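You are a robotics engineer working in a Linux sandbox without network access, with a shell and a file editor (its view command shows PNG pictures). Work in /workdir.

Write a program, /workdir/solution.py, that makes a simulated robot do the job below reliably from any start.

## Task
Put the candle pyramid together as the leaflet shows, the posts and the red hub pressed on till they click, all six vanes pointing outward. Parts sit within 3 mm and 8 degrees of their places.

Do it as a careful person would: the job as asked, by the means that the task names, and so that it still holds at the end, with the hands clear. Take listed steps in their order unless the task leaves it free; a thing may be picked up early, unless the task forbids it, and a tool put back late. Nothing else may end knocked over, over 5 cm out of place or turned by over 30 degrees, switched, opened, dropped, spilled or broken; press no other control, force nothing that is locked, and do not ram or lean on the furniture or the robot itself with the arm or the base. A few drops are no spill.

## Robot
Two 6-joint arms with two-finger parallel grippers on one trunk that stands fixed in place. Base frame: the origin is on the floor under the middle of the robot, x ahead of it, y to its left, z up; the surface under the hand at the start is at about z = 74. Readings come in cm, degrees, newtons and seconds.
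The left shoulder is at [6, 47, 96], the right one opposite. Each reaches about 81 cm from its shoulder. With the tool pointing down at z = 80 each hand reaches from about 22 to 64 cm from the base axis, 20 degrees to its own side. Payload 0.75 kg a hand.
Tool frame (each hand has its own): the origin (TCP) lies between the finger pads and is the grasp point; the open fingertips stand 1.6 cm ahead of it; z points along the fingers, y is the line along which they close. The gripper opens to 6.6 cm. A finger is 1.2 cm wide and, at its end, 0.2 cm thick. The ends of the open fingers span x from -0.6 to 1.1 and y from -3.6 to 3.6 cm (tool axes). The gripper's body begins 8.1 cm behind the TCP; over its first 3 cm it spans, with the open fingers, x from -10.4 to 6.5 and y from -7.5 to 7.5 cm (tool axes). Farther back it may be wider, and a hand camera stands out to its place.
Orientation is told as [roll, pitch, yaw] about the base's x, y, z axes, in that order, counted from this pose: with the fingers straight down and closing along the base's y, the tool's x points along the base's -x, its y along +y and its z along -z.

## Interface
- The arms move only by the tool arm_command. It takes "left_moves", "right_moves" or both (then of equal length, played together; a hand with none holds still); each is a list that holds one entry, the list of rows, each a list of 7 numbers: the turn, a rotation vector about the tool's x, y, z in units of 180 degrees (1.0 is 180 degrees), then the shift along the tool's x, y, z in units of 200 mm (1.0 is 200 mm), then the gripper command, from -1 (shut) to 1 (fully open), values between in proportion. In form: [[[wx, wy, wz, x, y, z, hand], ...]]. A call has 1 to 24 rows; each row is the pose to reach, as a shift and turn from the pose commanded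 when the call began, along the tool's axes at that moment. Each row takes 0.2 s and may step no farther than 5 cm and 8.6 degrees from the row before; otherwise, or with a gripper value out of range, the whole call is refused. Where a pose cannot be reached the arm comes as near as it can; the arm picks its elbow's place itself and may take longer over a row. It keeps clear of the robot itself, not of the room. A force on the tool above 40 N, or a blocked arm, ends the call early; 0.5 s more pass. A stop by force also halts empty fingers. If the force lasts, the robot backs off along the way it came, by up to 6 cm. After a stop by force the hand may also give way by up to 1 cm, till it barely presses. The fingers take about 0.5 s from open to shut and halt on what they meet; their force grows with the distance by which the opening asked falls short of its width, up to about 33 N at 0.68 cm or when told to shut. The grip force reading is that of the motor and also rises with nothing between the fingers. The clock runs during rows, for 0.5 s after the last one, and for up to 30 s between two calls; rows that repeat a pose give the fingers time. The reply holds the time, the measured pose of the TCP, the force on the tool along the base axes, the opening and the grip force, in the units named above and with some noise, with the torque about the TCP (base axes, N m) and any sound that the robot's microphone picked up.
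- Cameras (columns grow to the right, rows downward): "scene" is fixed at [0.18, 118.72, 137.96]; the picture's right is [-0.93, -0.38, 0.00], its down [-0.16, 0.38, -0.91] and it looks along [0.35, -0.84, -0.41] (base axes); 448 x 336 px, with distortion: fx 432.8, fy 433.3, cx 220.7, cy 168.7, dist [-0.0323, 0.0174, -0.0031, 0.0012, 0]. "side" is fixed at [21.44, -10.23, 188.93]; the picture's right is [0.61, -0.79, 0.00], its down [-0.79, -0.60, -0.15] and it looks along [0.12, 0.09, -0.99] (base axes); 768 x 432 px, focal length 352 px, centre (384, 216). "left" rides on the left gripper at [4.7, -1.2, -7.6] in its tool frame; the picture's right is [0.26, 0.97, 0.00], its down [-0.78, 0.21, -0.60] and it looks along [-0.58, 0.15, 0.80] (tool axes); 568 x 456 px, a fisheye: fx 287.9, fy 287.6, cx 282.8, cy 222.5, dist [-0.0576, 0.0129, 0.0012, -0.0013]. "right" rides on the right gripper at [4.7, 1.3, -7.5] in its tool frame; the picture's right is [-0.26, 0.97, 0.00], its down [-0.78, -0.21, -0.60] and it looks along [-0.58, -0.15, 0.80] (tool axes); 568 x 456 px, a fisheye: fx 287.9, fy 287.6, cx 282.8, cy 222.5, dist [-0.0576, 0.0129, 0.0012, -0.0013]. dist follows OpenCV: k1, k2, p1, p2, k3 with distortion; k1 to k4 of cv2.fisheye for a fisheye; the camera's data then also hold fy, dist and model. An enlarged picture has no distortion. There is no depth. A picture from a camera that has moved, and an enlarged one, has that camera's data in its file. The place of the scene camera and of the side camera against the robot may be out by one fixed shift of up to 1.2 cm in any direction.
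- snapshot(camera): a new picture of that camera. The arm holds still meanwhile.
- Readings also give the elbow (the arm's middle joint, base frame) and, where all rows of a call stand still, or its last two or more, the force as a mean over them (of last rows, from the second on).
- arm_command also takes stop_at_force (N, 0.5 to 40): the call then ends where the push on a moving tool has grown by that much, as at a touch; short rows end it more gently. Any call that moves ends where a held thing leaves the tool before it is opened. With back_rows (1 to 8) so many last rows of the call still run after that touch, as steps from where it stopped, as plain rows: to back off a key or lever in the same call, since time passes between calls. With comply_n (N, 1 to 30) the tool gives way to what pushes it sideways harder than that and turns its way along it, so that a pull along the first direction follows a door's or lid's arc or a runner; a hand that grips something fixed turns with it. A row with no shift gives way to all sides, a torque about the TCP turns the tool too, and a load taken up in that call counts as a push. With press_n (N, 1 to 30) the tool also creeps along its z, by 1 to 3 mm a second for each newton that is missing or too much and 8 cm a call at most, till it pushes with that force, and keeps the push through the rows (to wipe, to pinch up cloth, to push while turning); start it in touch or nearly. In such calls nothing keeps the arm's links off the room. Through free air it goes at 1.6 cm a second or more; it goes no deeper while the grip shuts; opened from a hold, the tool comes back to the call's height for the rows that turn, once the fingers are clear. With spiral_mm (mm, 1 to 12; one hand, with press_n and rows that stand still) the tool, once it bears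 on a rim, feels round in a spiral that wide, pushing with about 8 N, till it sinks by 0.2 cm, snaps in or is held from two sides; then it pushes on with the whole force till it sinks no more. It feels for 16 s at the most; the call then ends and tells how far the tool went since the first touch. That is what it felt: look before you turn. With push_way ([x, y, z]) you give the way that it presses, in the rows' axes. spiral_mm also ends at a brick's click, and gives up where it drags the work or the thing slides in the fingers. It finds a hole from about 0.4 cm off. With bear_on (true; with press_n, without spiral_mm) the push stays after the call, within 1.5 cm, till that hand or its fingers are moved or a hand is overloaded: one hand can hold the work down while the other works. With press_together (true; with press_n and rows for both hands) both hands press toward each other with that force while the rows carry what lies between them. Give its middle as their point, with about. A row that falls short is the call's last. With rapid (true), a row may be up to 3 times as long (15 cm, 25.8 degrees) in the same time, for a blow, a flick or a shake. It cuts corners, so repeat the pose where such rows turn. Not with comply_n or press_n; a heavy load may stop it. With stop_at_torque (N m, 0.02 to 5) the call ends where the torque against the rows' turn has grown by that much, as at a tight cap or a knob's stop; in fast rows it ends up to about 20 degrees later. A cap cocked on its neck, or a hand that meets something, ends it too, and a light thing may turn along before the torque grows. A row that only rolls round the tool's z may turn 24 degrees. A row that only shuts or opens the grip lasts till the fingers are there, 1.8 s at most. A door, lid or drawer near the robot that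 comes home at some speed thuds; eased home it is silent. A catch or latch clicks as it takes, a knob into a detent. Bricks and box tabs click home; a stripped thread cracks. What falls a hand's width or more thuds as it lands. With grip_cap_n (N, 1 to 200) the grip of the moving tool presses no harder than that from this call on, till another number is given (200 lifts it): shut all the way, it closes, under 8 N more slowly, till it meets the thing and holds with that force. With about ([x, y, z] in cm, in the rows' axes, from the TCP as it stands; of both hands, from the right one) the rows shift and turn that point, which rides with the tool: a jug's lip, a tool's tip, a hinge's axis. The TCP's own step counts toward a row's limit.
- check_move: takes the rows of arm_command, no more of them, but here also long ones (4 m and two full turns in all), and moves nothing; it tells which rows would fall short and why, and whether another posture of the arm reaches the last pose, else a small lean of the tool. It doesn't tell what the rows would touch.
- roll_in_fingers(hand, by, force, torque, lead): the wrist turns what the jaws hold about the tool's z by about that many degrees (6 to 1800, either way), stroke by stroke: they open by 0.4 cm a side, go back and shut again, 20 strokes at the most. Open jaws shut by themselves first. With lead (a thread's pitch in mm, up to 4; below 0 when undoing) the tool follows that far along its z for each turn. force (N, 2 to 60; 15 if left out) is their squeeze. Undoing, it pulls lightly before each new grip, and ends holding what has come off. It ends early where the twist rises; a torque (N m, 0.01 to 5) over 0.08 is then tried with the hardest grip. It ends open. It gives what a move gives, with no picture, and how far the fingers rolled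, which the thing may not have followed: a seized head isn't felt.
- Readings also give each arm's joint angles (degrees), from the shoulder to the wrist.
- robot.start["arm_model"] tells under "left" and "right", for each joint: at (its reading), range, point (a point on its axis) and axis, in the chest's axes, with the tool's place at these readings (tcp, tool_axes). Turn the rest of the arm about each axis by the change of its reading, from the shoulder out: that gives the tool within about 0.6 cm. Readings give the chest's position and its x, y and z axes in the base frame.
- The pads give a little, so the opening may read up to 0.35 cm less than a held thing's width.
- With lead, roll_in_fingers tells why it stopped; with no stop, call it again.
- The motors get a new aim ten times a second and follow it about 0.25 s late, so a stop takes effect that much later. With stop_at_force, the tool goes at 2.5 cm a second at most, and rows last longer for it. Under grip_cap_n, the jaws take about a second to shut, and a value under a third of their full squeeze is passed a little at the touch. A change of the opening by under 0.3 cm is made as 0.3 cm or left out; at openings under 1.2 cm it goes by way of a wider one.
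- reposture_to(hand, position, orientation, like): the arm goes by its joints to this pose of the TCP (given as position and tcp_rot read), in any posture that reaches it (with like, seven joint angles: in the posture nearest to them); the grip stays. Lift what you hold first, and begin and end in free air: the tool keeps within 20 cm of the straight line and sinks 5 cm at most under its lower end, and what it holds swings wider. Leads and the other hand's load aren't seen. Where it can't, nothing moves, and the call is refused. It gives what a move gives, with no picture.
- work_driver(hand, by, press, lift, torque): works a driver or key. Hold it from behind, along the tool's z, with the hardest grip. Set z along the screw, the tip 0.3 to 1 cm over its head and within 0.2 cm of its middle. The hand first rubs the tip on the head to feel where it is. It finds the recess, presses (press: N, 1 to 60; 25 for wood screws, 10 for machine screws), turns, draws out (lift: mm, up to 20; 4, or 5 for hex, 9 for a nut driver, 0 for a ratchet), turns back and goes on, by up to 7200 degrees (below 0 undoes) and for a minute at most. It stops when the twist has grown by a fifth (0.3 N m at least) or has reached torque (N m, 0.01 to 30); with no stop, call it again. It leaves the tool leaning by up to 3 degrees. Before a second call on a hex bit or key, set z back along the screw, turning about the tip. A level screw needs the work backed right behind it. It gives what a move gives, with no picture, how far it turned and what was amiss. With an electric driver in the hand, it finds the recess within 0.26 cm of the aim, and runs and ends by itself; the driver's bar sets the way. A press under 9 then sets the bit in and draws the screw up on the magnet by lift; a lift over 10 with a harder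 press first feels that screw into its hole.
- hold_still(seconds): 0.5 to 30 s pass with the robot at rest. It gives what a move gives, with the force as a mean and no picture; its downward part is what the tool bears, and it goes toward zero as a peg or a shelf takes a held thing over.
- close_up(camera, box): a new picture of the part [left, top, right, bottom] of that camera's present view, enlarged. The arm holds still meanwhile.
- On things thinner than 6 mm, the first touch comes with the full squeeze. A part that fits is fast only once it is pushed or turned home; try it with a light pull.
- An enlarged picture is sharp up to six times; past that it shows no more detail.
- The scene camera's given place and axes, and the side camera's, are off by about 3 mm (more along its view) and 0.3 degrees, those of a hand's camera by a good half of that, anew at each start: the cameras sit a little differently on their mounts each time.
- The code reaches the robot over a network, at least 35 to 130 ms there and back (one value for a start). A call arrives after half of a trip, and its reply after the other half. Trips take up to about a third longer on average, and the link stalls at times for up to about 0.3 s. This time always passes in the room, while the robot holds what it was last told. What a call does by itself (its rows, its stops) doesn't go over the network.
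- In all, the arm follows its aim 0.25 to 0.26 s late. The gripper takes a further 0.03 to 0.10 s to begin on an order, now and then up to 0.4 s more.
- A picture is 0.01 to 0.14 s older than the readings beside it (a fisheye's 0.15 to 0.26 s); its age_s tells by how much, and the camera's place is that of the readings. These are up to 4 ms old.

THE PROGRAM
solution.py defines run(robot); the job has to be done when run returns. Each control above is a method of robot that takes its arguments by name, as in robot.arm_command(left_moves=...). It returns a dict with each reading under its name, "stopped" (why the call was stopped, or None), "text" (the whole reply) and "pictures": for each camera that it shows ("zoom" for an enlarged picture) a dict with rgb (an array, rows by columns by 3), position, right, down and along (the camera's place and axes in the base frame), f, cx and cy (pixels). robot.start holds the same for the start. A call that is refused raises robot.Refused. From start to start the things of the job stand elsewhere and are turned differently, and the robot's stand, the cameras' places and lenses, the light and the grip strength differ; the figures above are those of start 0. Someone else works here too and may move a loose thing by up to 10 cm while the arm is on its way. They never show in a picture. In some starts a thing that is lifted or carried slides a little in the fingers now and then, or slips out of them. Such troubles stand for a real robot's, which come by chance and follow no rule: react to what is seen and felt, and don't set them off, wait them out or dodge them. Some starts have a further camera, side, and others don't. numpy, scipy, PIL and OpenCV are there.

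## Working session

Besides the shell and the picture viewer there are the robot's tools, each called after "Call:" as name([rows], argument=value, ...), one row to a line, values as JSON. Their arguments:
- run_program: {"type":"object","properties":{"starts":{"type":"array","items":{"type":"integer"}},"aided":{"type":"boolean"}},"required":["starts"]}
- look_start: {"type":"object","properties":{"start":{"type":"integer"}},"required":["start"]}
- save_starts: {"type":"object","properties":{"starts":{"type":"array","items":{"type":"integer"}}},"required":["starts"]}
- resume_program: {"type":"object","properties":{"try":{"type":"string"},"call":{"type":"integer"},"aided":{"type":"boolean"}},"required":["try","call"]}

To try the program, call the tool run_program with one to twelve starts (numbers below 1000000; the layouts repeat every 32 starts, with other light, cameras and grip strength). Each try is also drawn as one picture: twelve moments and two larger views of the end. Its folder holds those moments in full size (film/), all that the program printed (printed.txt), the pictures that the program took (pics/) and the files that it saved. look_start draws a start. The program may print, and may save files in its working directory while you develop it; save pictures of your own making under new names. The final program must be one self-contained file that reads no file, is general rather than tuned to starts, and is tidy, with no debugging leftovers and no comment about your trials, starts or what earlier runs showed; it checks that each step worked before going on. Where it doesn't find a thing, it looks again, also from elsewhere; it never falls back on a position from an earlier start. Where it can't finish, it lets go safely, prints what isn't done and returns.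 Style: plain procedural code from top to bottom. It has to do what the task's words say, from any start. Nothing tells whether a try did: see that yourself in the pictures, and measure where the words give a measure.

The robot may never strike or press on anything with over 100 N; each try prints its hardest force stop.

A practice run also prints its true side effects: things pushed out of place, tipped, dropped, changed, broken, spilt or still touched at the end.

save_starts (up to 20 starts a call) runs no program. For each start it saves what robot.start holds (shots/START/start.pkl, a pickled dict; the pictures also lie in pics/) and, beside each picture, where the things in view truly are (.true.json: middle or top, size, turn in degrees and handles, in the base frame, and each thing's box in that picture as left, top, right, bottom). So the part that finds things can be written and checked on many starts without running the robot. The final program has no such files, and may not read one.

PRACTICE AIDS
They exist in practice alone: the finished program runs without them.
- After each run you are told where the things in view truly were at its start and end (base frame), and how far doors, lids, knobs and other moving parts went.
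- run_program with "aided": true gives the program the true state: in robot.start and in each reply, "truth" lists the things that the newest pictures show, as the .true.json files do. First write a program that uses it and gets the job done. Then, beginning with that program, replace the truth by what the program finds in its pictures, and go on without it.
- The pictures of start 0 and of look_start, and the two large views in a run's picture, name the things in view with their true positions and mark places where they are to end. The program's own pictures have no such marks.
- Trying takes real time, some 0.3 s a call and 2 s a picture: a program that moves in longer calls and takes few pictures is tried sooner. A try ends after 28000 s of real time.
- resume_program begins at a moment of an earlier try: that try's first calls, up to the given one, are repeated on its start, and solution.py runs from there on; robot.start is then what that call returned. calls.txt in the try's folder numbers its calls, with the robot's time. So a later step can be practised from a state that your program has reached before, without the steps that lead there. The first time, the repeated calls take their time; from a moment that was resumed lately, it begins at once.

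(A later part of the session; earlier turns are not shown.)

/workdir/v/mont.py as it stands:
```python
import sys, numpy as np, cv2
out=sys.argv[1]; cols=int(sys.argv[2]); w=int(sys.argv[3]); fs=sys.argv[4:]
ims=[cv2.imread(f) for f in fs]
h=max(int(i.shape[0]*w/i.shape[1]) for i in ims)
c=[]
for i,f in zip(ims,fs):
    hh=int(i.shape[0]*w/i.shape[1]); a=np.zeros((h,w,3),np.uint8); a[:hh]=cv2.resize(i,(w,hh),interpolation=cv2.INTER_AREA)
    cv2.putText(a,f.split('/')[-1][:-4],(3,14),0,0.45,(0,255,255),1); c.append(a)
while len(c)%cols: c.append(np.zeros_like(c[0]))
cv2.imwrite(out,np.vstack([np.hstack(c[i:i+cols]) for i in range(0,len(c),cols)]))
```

```bash
cd /workdir && W=200 v/L 053_start82 250 532 | grep -v "fit \|settle\|shut "
```

```text
[250 433s]   d56 seat post 2 0.79/374 [ -2.  -3. 247.] [-0.4  0.3  0. ]
[257 440s]   d57 amiss post 0.76/382 0.79/142 [ -6. -36.] h 67 lean 2.5
[260 445s]     push 5 [0. 0.] read [-18.  -1.  -8.] [-0.2 -0.2  0.1  1.4  0.1  0.1] [ 1.4 -1.8  9.6]
[261 446s]     arm_command STOP=None ['heard: snap']
[261 446s]     push 8 [0. 0.] read [-36.   1. -15.] [-0.4 -0.4  0.2  3.3  0.2  0.3] [ 6.6 -6.4 11.9]
[262 450s]     push 0 [0. 0.] read [ 26.  34. -34.] [ 0.3  0.2  0.2 -0.2 -0.2  0.5] [ 6.1 -3.6 -2.6]
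[264 454s] place post 1 open [2.72, 6.58] clicks 1 (112s)
[264 454s] next_way == post cost 0.6 pick by 0 left tilt 14 w1.6/1.6 at [37. 25.] (0s)
[272 472s] pick post True open [1.4, 6.58] clicks 1 (26s)
[273 472s] next_way == post cost 0.5 place by 0 tilt 12 (0s)
[279 487s]   d62 seat post 2 0.80/440 [ 20.   7. 317.] [0.  0.3 0. ]
[282 489s]   d64 seat post 2 0.79/443 [ -4.  13. 212.] [0.1 0.3 0. ]
[289 497s]   d65 amiss post 0.79/425 0.76/118 [-17.  -4.] h 66 lean 1.1
[292 501s]     push 5 [0. 0.] read [ -8.  13. -16.] [ 0.  -0.   0.3  0.1 -0.   0.1] [ 5.4 -5.6  7.3]
[293 502s]     push 8 [0. 0.] read [-13.  17. -18.] [ 0.  -0.2  0.7  0.1 -0.2 -0.1] [ 5.7 -5.5 10.4]
[294 504s]     push 11 [0. 0.] read [-21.  28. -20.] [ 0.1 -0.3  0.8 -0.2  0.   0.1] [ 3.4 -3.6 12.5]
[295 505s]     arm_command STOP=None ['heard: snap']
[295 505s]     push 14 [0. 0.] read [-21.  56. -40.] [ 0.3 -0.1  0.8 -0.2  0.6  0. ] [ 2.5 -1.6 13.8]
[296 508s]     push 0 [0. 0.] read [-11. -21.  -1.] [-0.2 -0.   0.2  0.1 -0.4 -0. ] [ 4.1 -5.2 -1.8]
[298 512s] place post 1 open [2.72, 6.58] clicks 2 (64s)
[298 512s] next_way == post cost 2.6 pick by 0 left tilt 45 w1.6/1.6 at [37. 36.] (1s)
[308 531s] pick post True open [1.38, 6.58] clicks 2 (25s)
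[309 531s] next_way == post cost 2.2 place by 0 tilt 45 (0s)
[318 550s]   d70 seat post 2 0.77/377 [ -2. -26. 366.] [-0.7 -1.1 -0. ]
[321 552s]   d72 seat post 2 0.78/379 [  4.   6. 249.] [-0.  0.  0.]
[327 559s]   d73 amiss post 0.78/383 0.81/157 [  4. -25.] h 67 lean 1.0
[330 564s]     push 5 [0. 0.] read [-10.  22. -38.] [ 0.2  0.1 -0.1 -2.   0.6  0.8] [ 1.4 -2.   7.7]
[331 565s]     push 8 [0. 0.] read [-25.  47. -47.] [ 0.3 -0.1  0.1 -3.5  1.4  0.3] [ 2.2 -2.5 11.6]
[332 567s]     arm_command STOP=None ['heard: snap']
[332 567s]     push 11 [0. 0.] read [-26.  56. -52.] [ 0.5 -0.2  0.1 -5.1  1.5  0.5] [ 7.5 -7.7 12.1]
[333 570s]     push 0 [0. 0.] read [-54. -12. -50.] [-0.4  0.2  0.2 -0.7  0.2  0. ] [ 1.2 -4.3 -3.7]
[335 575s] place post 1 open [2.72, 6.58] clicks 3 (73s)
[335 575s] next_way == crown cost 1.8 pick by 0 left tilt 20 w2.4/2.4 at [71. 34.] (0s)
[345 592s] pick crown True open [2.08, 6.58] clicks 3 (25s)
[346 592s] next_way == crown cost 0.2 place by 0 tilt 20 (0s)
[352 605s]   d78 seat crown 2 0.71/427 [ -4. -23. 746.] [ 0.   0.2 -0.1]
[355 607s]   d80 seat crown 2 0.73/416 [ 19.   8. 610.] [0.1 0.1 0.2]
[364 616s]   d82 seat crown 2 0.73/371 [ -6.   2. 234.] [-0.2  0.5 -0.1]
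[365 618s]     step 1.85 0.11 -0.01 [-0.   0.5  0.1]
[366 619s]     step 1.6 0.1 -0.23 [-0.2  0.2 -0.2]
[367 620s]     step 1.5 0.17 0.03 [-0.6 -0.1  0.1]
[368 622s]     step 1.5 0.04 -0.05 [-0.3  0.2 -0.1]
[369 623s]     step 1.2 0.11 -0.13 [-0.3  0.2 -0.2]
[370 623s]   d83 amiss crown 0.70/346 0.86/404 [-4.  6.] h 100 lean 0.3
[373 628s]   d84 amiss crown 0.73/384 0.80/460 [-1. -2.] h 0 lean 0.1
[373 628s] sits_well crown True (2s)
[373 628s] place crown True open [3.48, 6.58] clicks 3 (69s)
[373 628s] next_way == hub cost 1.7 pick by 0 right tilt 24 w2.2/2.2 at [ 33. -23.] (0s)
[385 647s] pick hub True open [3.48, 2.04] clicks 3 (28s)
[386 647s] next_way == hub cost 1.0 place by 0 tilt 25 (0s)
[391 661s]   d89 seat hub 2 0.72/412 [ -1.  25. 347.] [-0.3 -0.  -0. ]
[394 663s]   d91 seat hub 2 0.71/408 [ -3. -31. 163.] [-0.5  0.6  0. ]
[404 674s]   d92 amiss hub 0.74/374 0.80/295 [ -3. -19.] h 9 lean 0.3
[407 679s]     push 5 [0. 0.] read [ -9.  -9. -17.] [ 0.   0.3 -0.4 -0.   0.8  0. ] [2.5 2.8 7.4]
[408 679s]   d93 amiss hub 0.73/369 0.80/294 [-12. -28.] h 9 lean 0.5
[409 681s]     push 8 [12. 28.] read [ -4.  -1. -20.] [ 0.   0.2 -0.  -0.1  0.1 -0. ] [-1.5 -1.6  9.2]
[410 681s]   d94 amiss hub 0.75/367 0.79/295 [ -7. -21.] h 7 lean 0.1
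[411 683s]     push 11 [19. 49.] read [  0.   9. -22.] [ 0.2  0.4 -0.3 -0.4  0.1  0. ] [-4.9 -5.2 10.3]
[412 683s]   d95 amiss hub 0.74/358 0.80/295 [-5. -9.] h 4 lean 0.3
[413 684s]     push 14 [23. 59.] read [  0.  10. -23.] [ 0.1  0.4 -0.3 -0.3  0.1 -0. ] [-3.  -3.5 13.6]
[414 684s]   d96 amiss hub 0.75/358 0.79/295 [-5. -9.] h 3 lean 0.3
[415 686s]     push 17 [29. 68.] read [  5.  14. -27.] [ 0.2  0.3  0.  -0.4 -0.4  0. ] [ 1.4  0.8 17.9]
[416 686s]   d97 amiss hub 0.74/356 0.80/295 [-0. -5.] h -1 lean 0.5
[417 688s]     push 20 [29. 73.] read [ -9.   9. -32.] [ 0.2  0.5 -0.4 -0.4  0.4  0.1] [-5.2 -5.7 16.8]
[418 688s]   d98 amiss hub 0.75/357 0.80/295 [-11. -14.] h -5 lean 0.4
[419 690s]     push 23 [39. 87.] read [ -2.  16. -33.] [ 0.2  0.5 -0.3 -0.4 -0.   0.1] [ 0.3 -0.3 22.4]
[420 690s]   d99 amiss hub 0.74/354 0.79/296 [-6. -7.] h -7 lean 0.4
[421 691s]     push 26 [45. 94.] read [ -0.  17. -34.] [ 0.2  0.3  0.1 -0.4 -0.4  0.1] [ 6.8  6.1 28.8]
[422 691s]   d100 amiss hub 0.75/348 0.79/295 [-6. -7.] h -7 lean 0.4
[423 693s]     push 29 [ 51. 100.] read [ -1.  17. -35.] [ 0.2  0.3  0.1 -0.4 -0.4  0.1] [ 1.8  2.  28.8]
[424 693s]   d101 amiss hub 0.75/351 0.80/295 [-7. -7.] h -7 lean 0.5
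[425 698s]     push 0 [0. 0.] read [-10. -10.   5.] [ 0.  -0.1  0.1 -0.   0.4  0. ] [-4.7 -4.8 -3.1]
[426 700s]     push 5 [0. 0.] read [-8. -9. -1.] [ 0.   0.  -0.1 -0.1  0.5  0.1] [1.2 1.4 8.9]
[427 700s]   d102 amiss hub 0.72/358 0.78/295 [-20. -24.] h -2 lean 0.6
[428 701s]     push 8 [20. 24.] read [ 1. -5. -2.] [-0.   0.  -0.  -0.   0.1  0.1] [ 1.6  1.5 10.4]
[429 701s]   d103 amiss hub 0.74/356 0.80/295 [-13. -17.] h -4 lean 0.5
[430 703s]     push 11 [34. 41.] read [ 5. -1. -3.] [-0.   0.1 -0.1  0.   0.  -0. ] [-5.  -5.  11.4]
[431 703s]   d104 amiss hub 0.74/356 0.80/295 [-10. -13.] h -5 lean 0.4
[432 705s]     push 14 [43. 54.] read [ 9. 12. -2.] [ 0.   0.3 -0.4  0.  -0.1  0. ] [-3.8 -3.5 14.7]
[433 705s]   d105 amiss hub 0.75/350 0.79/294 [-4. -7.] h -7 lean 0.5
[434 706s]     push 17 [48. 61.] read [12. 14. -2.] [ 0.   0.2 -0.2 -0.1 -0.4  0.1] [ 2.4  2.2 21. ]
[435 706s]   d106 amiss hub 0.74/350 0.80/294 [-3. -5.] h -8 lean 0.6
[436 708s]     push 20 [51. 66.] read [ 7. 12. -3.] [ 0.1  0.   0.1 -0.1 -0.6  0.1] [-5.6 -6.3 18.4]
[437 708s]   d107 amiss hub 0.74/350 0.80/293 [-7. -8.] h -7 lean 0.5
[438 710s]     push 23 [58. 74.] read [ 6. 11. -3.] [ 0.1 -0.   0.2 -0.2 -0.6  0.2] [-2.2 -2.9 22.5]
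[439 710s]   d108 amiss hub 0.74/350 0.80/294 [-7. -8.] h -7 lean 0.5
[440 712s]     push 26 [64. 82.] read [ 4.  8. -3.] [ 0.1  0.1  0.  -0.2 -0.3  0.2] [-5.9 -6.5 22.6]
[441 712s]   d109 amiss hub 0.74/350 0.80/294 [ -9. -11.] h -6 lean 0.5
[442 713s]     push 29 [74. 93.] read [ 4.  8. -5.] [ 0.2  0.1  0.1 -0.4 -0.3  0.4] [-6.  -6.1 26.3]
[443 713s]   d110 amiss hub 0.73/350 0.80/294 [-11.  -9.] h -6 lean 0.6
[444 718s]     push 0 [0. 0.] read [-4.  2. 25.] [ 0.1  0.3 -1.1 -0.3  1.1  0.4] [-7.  -7.5 -3.5]
[447 722s]   d111 amiss hub 0.69/418 0.80/318 [2. 2.] h -2 lean 0.5
[447 722s] sits_well hub True (2s)
[447 722s] place hub True open [6.58, 3.44] clicks 3 (200s)
[458 739s]     push 5 [0. 0.] read [-11.  -1.  -3.] [ 0.1 -0.1  0.2 -0.2  0.1  0. ] [ 1.7  2.4 10.6]
[459 739s]   d114 amiss hub 0.63/240 0.85/207 [0. 0.] h 0 lean 0.0
[460 741s]     push 8 [-0. -0.] read [-27. -14.  -2.] [ 0.2 -0.1  0.1 -0.4  0.8  0. ] [-3.6 -3.3 10.8]
[461 741s]   d115 amiss hub 0.65/237 0.84/207 [ 1. -1.] h 0 lean 0.0
[462 743s]     push 11 [-1.  0.] read [-33. -21.  -3.] [ 0.1 -0.2  0.2 -0.3  1.  -0. ] [-0.8 -0.6 14.7]
[463 743s]   d116 amiss hub 0.62/237 0.83/207 [ 0. -0.] h 0 lean 0.0
[464 744s]     push 14 [-1.  1.] read [-42. -32.  -4.] [ 0.2 -0.4  0.4 -0.5  1.2 -0. ] [ 3.   3.1 19.2]
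[465 744s]   d117 amiss hub 0.59/235 0.83/207 [ 0. -0.] h 0 lean 0.1
[466 746s]     push 17 [-1.  1.] read [-40. -37.  -5.] [ 0.2 -0.2  0.1 -0.7  1.6 -0. ] [-2.6 -2.3 19.3]
[467 746s]   d118 amiss hub 0.59/234 0.83/207 [ 0. -0.] h 0 lean 0.1
[468 748s]     arm_command STOP=None ['heard: pop']
[468 748s]     push 20 [-1.  1.] read [-45. -41. -12.] [ 0.3 -0.4  0.5 -0.9  1.4  0. ] [ 0.5  0.9 21.4]
[469 751s]     push 0 [0. 0.] read [-1.  6.  7.] [ 0.   0.2 -0.6  0.   0.5 -0.1] [-0.1 -0.2  0.1]
[471 755s] press_again missing 2 (79s)
[471 755s] press_again missing 2 (0s)
[479 772s]     push 5 [0. 0.] read [ 1.  9. -1.] [ 0.  -0.   0.1  0.2  0.1  0.4] [ 1.9 -2.7 10.7]
[480 774s]     push 8 [0. 0.] read [-0. 14. -1.] [-0.1 -0.1 -0.1  0.9  0.3  0.3] [-0.6 -1.2 12.7]
[481 775s]     push 11 [0. 0.] read [-2. 21. -1.] [-0.1 -0.1 -0.1  1.2  0.6  0.4] [-2.3 -0.3 15.2]
[482 776s]     push 14 [0. 0.] read [-5. 34. -5.] [-0.2 -0.1 -0.2  2.1  0.9  0.3] [-2.2 -0.2 18.9]
[483 778s]     push 17 [0. 0.] read [-6. 38. -6.] [-0.4 -0.2 -0.1  2.8  0.8  0.1] [ 1.6 -4.2 22.8]
[484 779s]     push 20 [0. 0.] read [-8. 43. -8.] [-0.5 -0.2 -0.1  3.2  1.   0.1] [ 3.1 -6.6 26.7]
[485 780s]     push 23 [0. 0.] read [-22.  81. -41.] [-0.5 -0.2  0.1  4.4  1.7  0.2] [ 1.3 -3.7 26.3]
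[486 782s]     push 26 [0. 0.] read [ -70.  226. -419.] [-0.2  2.4  1.4  6.   3.  -0.3] [ 1.1 -3.5 19.1]
[487 785s]     push 0 [0. 0.] read [-2. -7. -6.] [ 0.   0.1  0.  -0.3 -0.1 -0.2] [ 1.8 -1.8 -2.3]
[489 789s] press_again missing 2 (78s)
[498 806s]     push 5 [0. 0.] read [-18.   3. -14.] [ 0.   0.   0.1  0.6  0.2 -0.1] [1.2 1.9 7.5]
[499 808s]     arm_command STOP=None ['heard: snap']
[499 808s]     push 8 [0. 0.] read [ -3. -46. -32.] [-0.3  0.   0.3 -0.1  0.7  0.3] [ 3.1  2.  10.1]
[500 810s]     arm_command STOP=None ['heard: pop']
[500 810s]     push 0 [0. 0.] read [-8. -3.  2.] [-0.  -0.  -0.1  0.3  0.5  0.1] [-1.9 -1.6 -0. ]
[502 814s] press_again missing 2 (50s)
[512 827s]     push 5 [0. 0.] read [-12. -26.  -5.] [-0.  -0.1 -0.  -0.2  0.9 -0. ] [-4.4 -4.2  5.9]
[513 827s]   d125 amiss hub 0.53/230 0.82/213 [-0.  0.] h 0 lean 0.0
[514 829s]     push 8 [ 0. -0.] read [-10. -22.  -8.] [-0.  -0.  -0.  -0.3  0.7  0.1] [ 5.4  5.6 13.8]
[515 829s]   d126 amiss hub 0.54/228 0.83/211 [1. 0.] h 0 lean 0.2
[516 831s]     push 11 [-1. -0.] read [-16. -28.  -8.] [-0.1  0.1 -0.3 -0.1  1.3 -0.1] [-3.6 -3.4 12.9]
[517 831s]   d127 amiss hub 0.56/228 0.83/212 [0. 0.] h 0 lean 0.1
[518 833s]     push 14 [-1. -0.] read [-20. -32.  -7.] [-0.  -0.2  0.1 -0.2  1.   0. ] [ 6.   6.8 19.2]
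[519 833s]   d128 amiss hub 0.46/233 0.84/212 [-7. -4.] h -4 lean 0.4
[520 834s]     push 17 [6. 4.] read [-21. -31.  -8.] [ 0.  -0.2  0.2 -0.3  1.  -0. ] [ 6.5  7.4 22.5]
[521 834s]   d129 amiss hub 0.58/228 0.83/213 [ 0. -0.] h 0 lean 0.1
[522 836s]     push 20 [6. 4.] read [-23. -32.  -9.] [ 0.  -0.2  0.3 -0.3  0.9 -0. ] [ 3.9  4.6 23.5]
[523 836s]   d130 amiss hub 0.49/231 0.83/211 [-12. -11.] h -10 lean 0.5
[524 838s]     push 23 [18. 15.] read [-25. -33.  -9.] [ 0.  -0.2  0.2 -0.3  1.1  0. ] [ 4.6  5.4 25.7]
[525 838s]   d131 amiss hub 0.48/234 0.84/211 [-11. -10.] h -11 lean 0.6
[526 840s]     push 26 [28. 25.] read [-28. -31. -10.] [ 0.2 -0.1  0.1 -0.6  1.2  0.1] [-3.4 -2.6 24.4]
[527 840s]   d132 amiss hub 0.50/237 0.84/212 [-12.  -9.] h -11 lean 0.6
[528 841s]     push 29 [40. 34.] read [-29. -29. -11.] [ 0.2 -0.1  0.1 -0.8  1.2  0. ] [-3.8 -2.8 27.2]
[529 841s]   d133 amiss hub 0.45/249 0.84/212 [-36. -34.] h -33 lean 1.6
[530 846s]     push 0 [0. 0.] read [-5. -1.  7.] [ 0.   0.1 -0.3 -0.   0.4  0.1] [-0.3 -0.6 -0.1]
[532 850s] press_again missing 2 (102s)
[532 850s] next_way == vane cost 2.4 pick by 0 right tilt 17 w1.2/1.2 at [ 45. -20.] (0s)
```

```bash
cd /workdir && W=200 v/L 053_start117 600 946 | grep -v "fit \(tree\|post\|candle\|crown\|turntable\|base\|hub\)" | grep -v "^\[\(7[0-9][0-9]\) .*\(fit\|settle\|seat\|amiss\|shut\)"
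```

```text
[603 1018s] swing hub 60 True (37s)
[603 1018s] next_way == vane cost 8.2 pick by 0 right tilt 44 w1.5/0.2 at [ 45. -37.] (7s)
[605 1028s]   d152 fit vane r 0.76 n225 turn [0.1 0.4 0.2] shift [ 0.08 -0.08 -0.02] 0.0s
[607 1030s]   d153 fit vane r 0.73 n434 turn [-0.5  0.1  0.4] shift [-0.01 -0.05  0.03] 0.1s
[611 1035s]   settle [ -5.  36. -28.] [-7. -4.  7.] -> [ -8.  38. -25.] [-1. -5. 11.]
[612 1039s]     shut 200 0.91 25.7
[614 1044s] pick vane False open [4.89, 2.31] clicks 4 (30s)
[625 1069s]   d155 fit vane r 0.81 n367 turn [ 0.7  0.5 -0.3] shift [-0.01 -0.17  0.07] 0.1s
[625 1069s]   d156 fit vane r 0.60 n869 turn [ 0.3 -0.3  1.2] shift [ 0.11 -0.13  0.  ] 0.1s
[625 1069s] take_stock True views 4  (0s)
[625 1069s] look_for_lost parts 25 (33s)
[625 1069s] next_way == vane cost 7.9 pick by 0 right tilt 41 w1.5/0.2 at [ 46. -37.] (5s)
[627 1078s]   d160 fit vane r 0.79 n218 turn [ 0.4  0.1 -0.1] shift [ 0.   -0.05 -0.08] 0.1s
[629 1079s]   d161 fit vane r 0.76 n405 turn [-0.  -0.3 -0.1] shift [-0.    0.   -0.02] 0.1s
[633 1085s]   settle [-11.  28. -13.] [ 4. -3.  7.] -> [-11.  28. -14.] [-8. -3.  8.]
[634 1091s]     shut 200 1.04 26.0
[636 1095s] pick vane False open [4.89, 2.44] clicks 4 (33s)
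[648 1119s]   d165 fit vane r 0.69 n869 turn [-0.6  0.4  1.4] shift [ 0.11 -0.21  0.12] 0.1s
[648 1119s] take_stock True views 4  (0s)
[648 1119s] look_for_lost parts 25 (36s)
[648 1119s] next_way == vane cost 8.1 pick by 0 right tilt 44 w1.5/0.2 at [ 46. -38.] (10s)
[653 1142s]   d169 fit vane r 0.83 n219 turn [ 0.6 -0.  -0.2] shift [-0.02 -0.02 -0.06] 0.0s
[655 1143s]   d170 fit vane r 0.79 n438 turn [-0.1 -0.4 -0.4] shift [-0.   -0.02  0.03] 0.1s
[659 1149s]   settle [ -6.  16. -12.] [-4. -2.  5.] -> [ -7.  16. -11.] [-2. -3.  5.]
[660 1151s]     shut 200 0.78 26.0
[662 1155s] pick vane False open [4.89, 2.18] clicks 4 (41s)
[671 1173s]   d171 fit vane r 0.77 n859 turn [0.5 1.  1.6] shift [ 0.1   0.03 -0.02] 0.1s
[671 1173s] take_stock True views 4  (1s)
[671 1173s] look_for_lost parts 25 (28s)
[671 1173s] next_way == vane cost 9.3 pick by 0 right tilt 42 w1.5/0.2 at [ 46. -38.] (11s)
[673 1186s]   d175 fit vane r 0.78 n218 turn [-0.2 -0.6  0. ] shift [ 0.01 -0.04 -0.03] 0.0s
[675 1187s]   d176 fit vane r 0.72 n403 turn [ 0.  -0.2 -0.2] shift [ 0.    0.02 -0.04] 0.1s
[679 1193s]   settle [-17.  43. -18.] [ 6. -2.  7.] -> [-17.  42. -18.] [ 6. -3.  8.]
[680 1199s]     shut 200 1.25 26.1
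[682 1204s] pick vane False open [4.89, 2.63] clicks 4 (40s)
[690 1219s]   d178 fit vane r 0.74 n859 turn [0.1 0.7 0.6] shift [ 0.11 -0.38  0.1 ] 0.1s
[690 1219s] take_stock True views 4  (1s)
[690 1219s] look_for_lost parts 25 (27s)
[690 1219s] next_way == vane cost 8.4 pick by 0 right tilt 42 w1.5/0.2 at [ 46. -38.] (10s)
[693 1235s]   d182 fit vane r 0.82 n217 turn [-0.1 -0.5 -0.1] shift [-0.07 -0.03 -0.02] 0.0s
[695 1236s]   d183 fit vane r 0.72 n432 turn [-0.3 -1.5 -1.5] shift [ 0.08 -0.05  0.09] 0.1s
[696 1238s]   settle [ 4. -1.  6.] [ 8.  0. -4.] -> [ 4. -1.  6.] [ 8.  0. -4.]
[697 1240s]     shut 200 0.34 26.1
[698 1242s] pick vane True open [4.89, 0.08] clicks 4 (41s)
[699 1242s]   d184 fit vane r 0.83 n40 turn [-4.2  7.6  8.7] shift [ 0.2   0.27 -0.05] 0.0s
[699 1242s] next_way == vane cost 4.4 pass by 0 w1.2 (0s)
[709 1262s] hand_over vane True open [1.12, 1.69] clicks 4 (43s)
[710 1262s] next_way == vane cost 1.1 place by 0 tilt 45 (0s)
[731 1293s] sits_well vane True (3s)
[731 1293s] place vane True open [2.5, 6.6] clicks 4 (88s)
[731 1293s] next_way == vane cost 14.3 drag by 0 right [-4.33 -2.5   0.  ] (4s)
[740 1319s] drag vane False open [2.5, 0.0] clicks 4 (46s)
[749 1342s] take_stock False views 4 leaf wide wide wide long long vane? cand cand cand (3s)
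[779 1401s] take_stock False views 16 leaf wide wide wide long long vane? cand cand cand (7s)
[829 1509s]   d237 fit vane l 0.77 n1129 turn [-2.3 -2.   0.4] shift [ 0.02 -0.01 -0.04] 0.3s
[829 1509s]   d238 fit vane r 0.56 n837 turn [ 4.8 -6.1 -0.4] shift [ 0.35  0.19 -0.04] 0.2s
[829 1509s]   d239 fit vane r 0.63 n850 turn [2.3 1.3 0.2] shift [ 0.1   0.03 -0.04] 0.2s
[829 1509s]   d240 fit vane l 0.77 n827 turn [-2.8  1.2  0.4] shift [ 0.02  0.11 -0.02] 0.2s
[829 1509s]   d241 fit vane l 0.62 n951 turn [ 2.8 -1.1  0.4] shift [-0.05 -0.11 -0.02] 0.2s
[829 1509s]   d242 fit vane l 0.64 n869 turn [-0.9 -3.4  0.7] shift [-0.03 -0.08 -0.02] 0.2s
[829 1509s] take_stock True views 36  (2s)
[829 1509s] look_for_lost parts 25 (332s)
[829 1509s] next_way == vane NO WAY (1s)
[838 1543s]   d253 fit vane r 0.58 n562 turn [-0.8  0.3  0.2] shift [-0.03 -0.18 -0.01] 0.1s
[838 1543s] take_stock True views 4  (0s)
[838 1543s] look_for_lost parts 25 (48s)
[838 1543s] next_way == vane cost 41.8 drag by 0 right [-0. -7.  0.] (1s)
[841 1560s]   d254 fit vane r 0.78 n181 turn [ 0.  -8.2 -2.5] shift [0.03 0.19 0.01] 0.1s
[843 1562s]   d255 fit vane r 0.90 n227 turn [ 0.3 -0.2 -0.1] shift [ 0.   -0.03 -0.01] 0.0s
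[847 1568s]   settle [  3.  -7. -17.] [-4. -3.  4.] -> [  6.  -9. -14.] [-0. -2. -0.]
[850 1577s] drag vane False open [6.58, 0.0] clicks 4 (53s)
[864 1603s]   d265 fit vane r 0.11 n683 turn [ 0.2 -4.  -0.9] shift [-0.25 -0.09  0.16] 0.1s
[864 1603s]   d266 fit vane r 0.71 n300 turn [ 2.4 -1.2  0.5] shift [ 0.05 -0.1   0.01] 0.1s
[864 1603s] take_stock False views 4 leaf wide wide wide long long vane? cand cand cand (3s)
[894 1654s]   d277 fit vane l 0.12 n923 turn [ 0.3 -4.9  1.5] shift [-0.01 -0.13  0.25] 0.5s
[894 1654s]   d278 fit vane l 0.63 n580 turn [1.6 1.4 2.2] shift [ 0.26 -0.17 -0.12] 0.3s
[894 1654s]   d279 fit vane r 0.82 n387 turn [-3.1  0.5  0.8] shift [ 0.02 -0.12 -0.16] 0.3s
[894 1654s]   d280 fit vane l 0.59 n776 turn [ 2.2 -0.2  0.4] shift [-0.   -0.09 -0.03] 0.2s
[894 1654s]   d281 fit vane r 0.62 n773 turn [ 0.5 -3.4  0.7] shift [-0.14 -0.16  0.01] 0.2s
[894 1654s] take_stock False views 16 leaf wide wide wide long long vane? cand cand cand (6s)
[946 1770s]   d294 fit vane l 0.81 n790 turn [-1.7 -1.7  0.8] shift [-0.06 -0.03 -0.06] 0.6s
[946 1770s]   d295 fit vane r 0.10 n1126 turn [-0.  -4.2  2.6] shift [ 0.05 -0.33  0.22] 0.5s
[946 1770s]   d296 fit vane l 0.59 n691 turn [1.6 1.4 2.1] shift [ 0.26 -0.15 -0.12] 0.3s
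[946 1770s]   d297 fit vane l 0.75 n666 turn [-3.1  0.6  0.8] shift [ 0.03 -0.11 -0.15] 0.5s
[946 1770s]   d298 fit vane l 0.67 n814 turn [ 2.6 -0.8  0.7] shift [-0.03 -0.09 -0.01] 0.3s
[946 1770s]   d299 fit vane l 0.64 n988 turn [ 1.1 -2.3  1.6] shift [-0.05 -0.15  0.03] 0.5s
[946 1770s] take_stock False views 36 leaf wide wide wide long long vane? cand cand cand (13s)
[946 1770s] look_for_lost parts 24 (367s)
```

```bash
cd /workdir && cat > /tmp/hb.py <<'EOF'
import glob,re
for f in sorted(glob.glob('/workdir/runs/0[3-5]*/log.txt')):
    L=open(f).read().split('\n'); on=False; out=[]
    for l in L:
        if 'next_way == hub' in l and 'place' in l: on=True; out=[l.split('tilt')[1].split()[0]+'deg']; 
        if on:
            m=re.search(r'amiss hub \S+ \S+ \[\s*(\S+)\s+(\S+)\s*\] h (\S+) lean (\S+)',l)
            if m: out.append('(%d h%s l%s)'%((float(m[1])**2+float(m[2])**2)**.5,m[3],m[4]))
            m=re.search(r'push (\d+) .*\[\s*\S+\s+\S+\s+(\S+)\s*\]$',l)
            if m: out.append('%s:%d'%(m[1],float(m[2])))
            if 'heard' in l: out.append(l.split('heard:')[1].strip("'] ").upper())
            if '] place hub' in l: on=False; print(f.split('/')[3],' '.join(out)[:230])
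EOF
python3 /tmp/hb.py; cd runs/053_start82; python3 ../../v/mont.py /workdir/v/a.png 3 560 d089_seat.jpg d091_seat.jpg d092_amiss.jpg d101_amiss.jpg d111_amiss.jpg d118_amiss.jpg
```

```text
031_start0 25deg (3 h58 l0.4) 5:10 (10 h9 l0.4) 8:13 (14 h9 l0.4) 11:13 (28 h9 l0.5) SNAP 14:16 0:0
031_start1 25deg (9 h23 l0.7) 5:8 (17 h12 l0.1) 8:12 (18 h11 l0.1) 11:14 (17 h10 l0.1) SNAP 14:17 0:1
031_start10 25deg (26 h98 l3.0) (5 h51 l0.3) 5:9 (5 h5 l0.5) 8:9 (21 h8 l0.3) 11:14 (20 h7 l0.3) 14:17 (22 h7 l0.2) SNAP 17:19 0:-2
031_start11 0deg (7 h48 l0.6) 5:9 (14 h5 l0.2) 8:10 (10 h4 l0.4) 11:16 (4 h2 l0.4) 14:16 (4 h1 l0.5) SNAP 17:19 0:-1
031_start2 25deg (13 h35 l1.3) 5:6 (21 h3 l0.4) 8:8 (29 h3 l0.5) 11:13 (29 h2 l0.4) 14:16 (37 h2 l0.5) SNAP 17:21 0:2
031_start4 14deg (7 h40 l0.3) 5:10 (13 h8 l0.1) 8:11 (22 h9 l0.4) 11:13 (24 h9 l0.3) 14:16 (29 h9 l0.5) SNAP 17:18 0:0
031_start5 45deg (22 h100 l0.4) (23 h102 l1.0) (17 h102 l1.9) (1 h56 l0.3) 5:9 (14 h4 l0.4) 8:12 (23 h4 l0.7) SNAP 11:15 0:-1
031_start6 25deg (12 h47 l0.3) 5:8 (17 h7 l0.1) 8:11 (23 h9 l0.3) 11:14 (25 h6 l0.7) SNAP 14:16 0:-1
031_start7 15deg (12 h39 l0.1) 5:9 (21 h13 l0.2) 8:8 (30 h13 l0.3) 11:14 (9 h8 l0.2) 14:14 (9 h6 l0.6) SNAP 17:16 0:-1
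032_start0 24deg (5 h40 l0.8) 5:10 (7 h8 l0.4) 8:11 (14 h10 l0.1) 11:14 (18 h9 l0.3) 14:15 (13 h8 l0.3) SNAP 17:20 0:-3
032_start10 25deg (1 h50 l0.6) 5:8 (9 h7 l0.3) 8:8 (23 h9 l0.1) 11:11 (12 h6 l0.3) 14:14 (32 h11 l0.4) SNAP 17:17 0:2
032_start13 14deg (3 h52 l0.5) 5:6 (9 h5 l0.4) 8:8 (12 h5 l0.4) 11:13 (21 h6 l0.3) 14:17 (28 h6 l0.4) SNAP 17:17 0:-1
032_start14 25deg (11 h45 l0.5) 5:7 (25 h9 l0.4) 8:8 (33 h10 l0.5) 11:11 (20 h7 l0.4) 14:15 (38 h9 l0.7) SNAP 17:16 POP 0:-2 5:2 (17 h-6 l1.2) 8:10 (20 h-3 l1.0) 11:8 (36 h1 l1.0) 14:15 (38 h2 l0.9) 17:16 (47 h0 l1.1) 20:19 (39 h-1 l0.9) 23:2
032_start15 24deg (5 h33 l0.2) 5:9 (10 h5 l0.1) 8:11 (16 h6 l0.1) 11:13 (16 h5 l0.2) SNAP 14:17 0:0
032_start3 24deg (10 h51 l0.3) 5:4 (25 h9 l0.2) 8:9 (25 h8 l0.1) 11:12 (25 h7 l0.1) 14:15 (40 h5 l0.7) SNAP 17:17 POP 0:0 5:8 (31 h-4 l1.2) 8:12 (19 h-1 l0.1) 11:14 (29 h0 l0.5) 14:18 (34 h0 l0.7) 17:18 (36 h0 l0.8) 20:22 (41 h0 l1.0) 23:24 
032_start33 24deg (4 h38 l0.6) 5:5 (30 h4 l0.1) 8:8 (32 h4 l0.0) 11:13 (29 h1 l0.2) 14:15 (43 h3 l0.3) SNAP 17:18 0:0
032_start38 15deg (3 h51 l0.1) 5:8 (4 h7 l0.1) 8:11 (10 h8 l0.0) 11:13 (21 h9 l0.3) 14:15 (26 h9 l0.4) SNAP 17:17 0:0
032_start7 14deg (7 h104 l0.3) (2 h46 l0.5) 5:9 (5 h7 l0.4) 8:13 (12 h8 l0.2) 11:13 (19 h10 l0.2) 14:18 (14 h7 l0.1) SNAP 17:20 0:2
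032_start8 0deg (6 h53 l0.4) 5:4 (13 h10 l0.4) 8:5 (9 h7 l0.4) 11:10 (7 h7 l0.4) 14:14 (1 h5 l0.4) 17:17 (3 h4 l0.4) SNAP 20:18 0:-1
032_start9 25deg (4 h22 l1.1) 5:13 (6 h8 l0.5) 8:13 (7 h10 l0.6) 11:16 (10 h11 l0.7) SNAP 14:18 0:1
038_start33 25deg
038_start33 25deg (6 h51 l0.5) 5:10 (6 h6 l0.3) 8:10 (15 h9 l0.2) 11:14 (12 h8 l0.2) 14:17 (8 h5 l0.2) SNAP 17:17 0:-1
039_start16 45deg (1 h40 l1.2) 5:7 (18 h9 l0.4) 8:9 (21 h8 l0.5) 11:12 (17 h7 l0.6) 14:15 (10 h5 l0.7) 17:19 (10 h1 l1.4) SNAP 20:21 0:0
039_start17 25deg (10 h42 l0.9) 5:9 (14 h4 l0.3) 8:14 (6 h2 l0.4) 11:17 (10 h2 l0.3) SNAP 14:17 0:0
039_start18 24deg (3 h27 l0.7) 5:7 (33 h11 l0.3) 8:11 (5 h5 l0.2) 11:13 (4 h4 l0.3) 14:14 (22 h6 l0.2) SNAP 17:19 0:1
039_start19 15deg (5 h41 l0.0) 5:9 (7 h6 l0.2) 8:9 (27 h8 l0.3) 11:13 (11 h6 l0.1) 14:16 (4 h3 l0.2) SNAP 17:19 0:0
039_start20 45deg (16 h39 l0.5) 5:9 (14 h7 l0.1) 8:10 (25 h8 l0.0) 11:13 (22 h7 l0.2) 14:15 (15 h1 l0.6) SNAP 17:19 0:0
039_start21 25deg (8 h21 l0.6) 5:8 (13 h8 l0.2) 8:11 (14 h8 l0.2) 11:12 (13 h6 l0.2) 14:17 (12 h5 l0.2) SNAP 17:18 0:0
039_start22 0deg (7 h18 l2.2) 5:9 (11 h7 l0.7) 8:13 (10 h6 l0.7) 11:17 (6 h6 l0.6) 14:16 (9 h7 l0.9) SNAP 17:17 0:-4
039_start23 25deg (7 h42 l0.9) 5:11 (4 h9 l0.4) 8:11 (12 h11 l0.3) 11:12 (15 h12 l0.3) 14:18 (12 h10 l0.4) SNAP 17:17 0:1
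039_start24 14deg (4 h54 l0.5) 5:9 (21 h12 l0.1) 8:15 (1 h6 l0.3) 11:15 (7 h7 l0.6) 14:18 (5 h7 l0.6) SNAP 17:21 0:1
039_start25 24deg (9 h102 l0.6) (17 h45 l0.5) 5:8 (38 h9 l0.4) 8:10 (26 h7 l0.3) 11:11 (8 h2 l0.5) 14:15 (5 h0 l0.7) SNAP 17:18 0:-1
039_start26 45deg (2 h39 l0.5) 5:8 (16 h10 l0.0) 8:10 (19 h11 l0.2) 11:14 (12 h4 l0.5) SNAP 14:15 0:0
039_start27 25deg (23 h98 l0.5) (13 h101 l1.0) (22 h98 l0.9) (15 h102 l1.4) (13 h47 l0.4) 5:7 (21 h7 l0.4) 8:10 (20 h6 l0.4) 11:14 (7 h3 l0.4) 14:16 (10 h1 l0.4) SNAP 17:18 0:-2
040_start28 44deg (14 h52 l1.2) 5:9 (13 h4 l0.4) 8:11 (21 h6 l0.5) 11:15 (20 h4 l0.7) SNAP 14:17 0:1
040_start29 24deg (8 h57 l0.3) 5:4 (24 h12 l0.3) 8:8 (13 h10 l0.4) 11:10 (4 h8 l0.5) 14:14 (1 h7 l0.5) 17:16 (7 h7 l0.4) SNAP 20:17 0:-2
040_start30 24deg (4 h59 l0.6) 5:7 (16 h7 l0.3) 8:10 (11 h5 l0.3) 11:13 (12 h5 l0.4) 14:17 (7 h4 l0.5) SNAP 17:16 0:-2
040_start31 0deg (3 h47 l0.8) 5:11 (4 h8 l0.5) 8:12 (6 h7 l0.5) 11:13 (8 h8 l0.4) 14:15 (10 h7 l0.4) 17:17 (9 h7 l0.5) SNAP 20:22 0:3
040_start35 24deg (16 h47 l1.3) 5:8 (30 h9 l0.5) 8:11 (16 h6 l0.4) 11:14 (13 h5 l0.5) 14:16 (7 h3 l0.5) SNAP 17:19 0:0
040_start50 24deg (18 h41 l1.6) 5:7 (21 h5 l0.3) 8:9 (17 h5 l0.4) 11:14 (12 h3 l0.5) 14:15 (13 h3 l0.5) 17:19 (8 h1 l0.5) SNAP 20:17 0:2
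040_start53 25deg (7 h37 l0.3) 5:9 (8 h6 l0.3) 8:11 (13 h7 l0.2) 11:14 (13 h6 l0.2) 14:17 (12 h2 l0.1) SNAP 17:20 0:2
040_start54 0deg (4 h57 l0.6) 5:11 (4 h7 l0.2) 8:11 (15 h10 l0.1) 11:12 (10 h8 l0.1) 14:17 (2 h5 l0.5) SNAP 17:18 0:3
040_start56 14deg (6 h50 l0.6) 5:10 (11 h7 l0.0) 8:7 (20 h8 l0.1) 11:11 (13 h6 l0.2) 14:14 (6 h4 l0.3) 17:16 (3 h2 l0.5) SNAP 20:22 0:-3
040_start57 24deg (5 h55 l0.4) 5:7 (22 h9 l0.3) 8:12 (13 h5 l0.2) 11:16 (3 h2 l0.3) SNAP 14:16 0:0
040_start58 44deg (7 h47 l1.3) 5:9 (15 h2 l0.2) 8:11 (14 h2 l0.0) 11:15 (13 h-1 l0.4) SNAP 14:17 0:-1
042_start55 24deg (5 h64 l2.3) 5:8 (13 h9 l0.6) 8:11 (14 h11 l0.4) 11:11 (13 h10 l0.4) 14:16 (8 h7 l0.1) SNAP 17:18 0:-3
042_start64 25deg (5 h48 l0.9) 5:4 (16 h13 l0.6) 8:8 (18 h11 l0.3) 11:12 (10 h10 l0.4) 14:14 (12 h9 l0.5) 17:16 (14 h9 l0.5) SNAP 20:19 0:-1
042_start65 24deg (4 h46 l1.7) 5:7 (12 h8 l0.2) 8:10 (15 h8 l0.2) 11:11 (15 h7 l0.3) 14:13 (20 h8 l0.1) 17:17 (18 h7 l0.2) SNAP 20:21 0:-1
042_start66 24deg (12 h52 l0.8) 5:8 (19 h3 l0.4) 8:11 (14 h2 l0.5) 11:14 (16 h2 l0.4) 14:13 (13 h2 l0.5) SNAP 17:17 0:0
042_start67 25deg (9 h53 l0.2) 5:8 (18 h9 l0.1) 8:10 (15 h8 l0.2) 11:15 (10 h7 l0.3) 14:16 (13 h5 l0.2) SNAP 17:21 0:0
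042_start69 44deg (30 h16 l0.6) 5:8 (43 h15 l1.3) 8:10 (42 h14 l1.4) 11:11 (16 h9 l2.0) 14:13 (11 h3 l2.3) SNAP 17:16 0:0
042_start73 24deg (9 h100 l0.2) (7 h57 l0.6) 5:6 (25 h17 l0.2) 8:10 (13 h10 l0.2) 11:14 (8 h6 l0.4) 14:17 (7 h5 l0.4) SNAP 17:20 0:0
042_start85 24deg (7 h29 l1.1) 5:7 (17 h7 l0.2) 8:9 (18 h8 l0.2) 11:12 (9 h5 l0.3) 14:17 (8 h4 l0.3) SNAP 17:19 0:-3
042_start86 1deg (12 h36 l0.3) 5:11 (13 h8 l0.2) 8:9 (13 h8 l0.2) 11:12 (6 h5 l0.1) 14:15 (3 h4 l0.2) SNAP 17:17 0:4
042_start90 45deg (9 h39 l0.5) 5:8 (9 h3 l0.2) 8:12 (15 h3 l0.1) 11:13 (18 h0 l0.6) SNAP 14:14 0:-1
051_start100 14deg (3 h45 l0.3) 5:4 (21 h11 l0.1) 8:10 (5 h6 l0.1) 11:12 (6 h6 l0.2) 14:14 (5 h5 l0.2) 17:18 (3 h4 l0.3) SNAP 20:20 0:-2
051_start105 25deg (6 h48 l0.8) 5:7 (15 h14 l0.5) 8:10 (15 h13 l0.4) 11:12 (11 h10 l0.6) 14:15 (12 h10 l0.7) SNAP 17:19 0:1
051_start70 15deg (12 h44 l0.5) 5:8 (20 h8 l0.2) 8:12 (11 h7 l0.2) 11:13 (14 h7 l0.5) SNAP 14:16 0:1
051_start71 14deg (14 h36 l1.6) 5:8 (4 h7 l0.3) 8:10 (3 h6 l0.4) 11:14 (3 h5 l0.3) 14:18 (9 h6 l0.2) SNAP 17:17 0:-3
051_start72 0deg (4 h67 l0.2) 5:2 (15 h9 l0.1) 8:10 (4 h5 l0.2) 11:11 (3 h5 l0.4) 14:15 (2 h4 l0.4) 17:18 (2 h4 l0.3) SNAP 20:18 0:-2
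051_start74 25deg (7 h58 l1.2) 5:7 (14 h7 l0.1) 8:11 (8 h6 l0.2) 11:11 (9 h6 l0.3) 14:14 (11 h6 l0.2) 17:17 (18 h7 l0.3) SNAP 20:17 0:0
051_start76 45deg (8 h50 l0.2) 5:8 (23 h10 l0.5) 8:11 (23 h9 l0.5) 11:14 (15 h5 l1.1) SNAP 14:16 0:0
051_start77 15deg (2 h48 l0.8) 5:10 (8 h5 l0.5) 8:12 (3 h6 l0.3) 11:15 (11 h8 l0.2) 14:16 (21 h9 l0.2) SNAP 17:20 0:-3
051_start78 25deg (10 h102 l0.7) (9 h57 l0.4) 5:9 (16 h9 l0.1) 8:9 (33 h12 l0.5) 11:12 (13 h8 l0.1) 14:14 (8 h6 l0.2) 17:17 (8 h5 l0.2) SNAP 20:21 0:-1
051_start79 24deg (9 h58 l0.8) 5:9 (12 h10 l0.5) 8:12 (10 h9 l0.3) 11:12 (12 h10 l0.2) 14:15 (13 h8 l0.2) SNAP 17:20 0:0
051_start98 25deg (14 h57 l0.5) 5:8 (14 h5 l0.4) 8:11 (20 h6 l0.3) 11:15 (11 h4 l0.3) 14:19 (11 h3 l0.4) SNAP 17:16 0:0
053_start107 14deg (11 h55 l0.2) 5:8 (17 h9 l0.1) 8:10 (20 h8 l0.0) 11:13 (6 h5 l0.3) 14:16 (9 h5 l0.3) 17:18 (7 h5 l0.3) SNAP 20:19 0:-1
053_start108 45deg (10 h45 l1.5) 5:8 (14 h8 l0.4) 8:13 (10 h6 l0.5) 11:14 (17 h3 l1.4) SNAP 14:17 0:0
053_start117 25deg (11 h63 l0.6) 5:7 (20 h11 l0.5) 8:10 (16 h9 l0.4) 11:14 (9 h7 l0.4) 14:14 (10 h6 l0.3) SNAP 17:17 0:-1
053_start124 44deg (14 h37 l0.7) 5:7 (24 h6 l0.4) 8:10 (21 h4 l0.6) 11:13 (17 h3 l0.6) 14:16 (12 h1 l0.6) 17:18 (14 h-1 l1.4) SNAP 20:21 0:0
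053_start130 24deg (24 h19 l0.6) 5:10 (31 h8 l0.3) 8:9 (37 h9 l0.5) 11:12 (23 h5 l0.4) 14:15 (10 h0 l0.4) SNAP 17:16 0:0
053_start80 45deg (6 h41 l0.0) 5:9 (12 h7 l0.4) 8:11 (21 h9 l0.4) 11:14 (15 h5 l0.7) 14:15 (17 h6 l0.9) SNAP 17:20 0:0
053_start81 24deg (15 h44 l0.4) 5:11 (18 h3 l0.2) 8:8 (24 h4 l0.3) 11:13 (15 h3 l0.2) 14:14 (8 h0 l0.4) SNAP 17:20 0:2
053_start82 25deg (19 h9 l0.3) 5:7 (30 h9 l0.5) 8:9 (22 h7 l0.1) 11:10 (10 h4 l0.3) 14:13 (10 h3 l0.3) 17:17 (5 h-1 l0.5) 20:16 (17 h-5 l0.4) 23:22 (9 h-7 l0.4) 26:28 (9 h-7 l0.4) 29:28 (9 h-7 l0.5) 0:-3 5:8 (31 h-2 l0.6) 8:10 (21 h-4 l0.5) 1
053_start83 15deg (17 h17 l0.2) 5:7 (16 h10 l0.1) 8:9 (18 h9 l0.1) 11:13 (11 h8 l0.2) 14:18 (8 h5 l0.2) SNAP 17:20 0:2
053_start84 45deg (17 h46 l0.2) 5:9 (28 h10 l0.3) 8:9 (30 h10 l0.7) 11:13 (24 h6 l0.9) 14:15 (14 h1 l1.3) SNAP 17:18 0:1
053_start87 45deg (25 h96 l0.5) (14 h98 l1.8) (10 h47 l0.5) 5:8 (24 h2 l0.3) 8:11 (21 h1 l0.2) 11:13 (19 h-2 l0.3) SNAP 14:15 0:0
053_start88 15deg (11 h52 l0.2) 5:5 (9 h9 l0.5) 8:9 (9 h8 l0.4) 11:13 (6 h6 l0.5) 14:15 (4 h6 l0.5) SNAP 17:16 0:0
```

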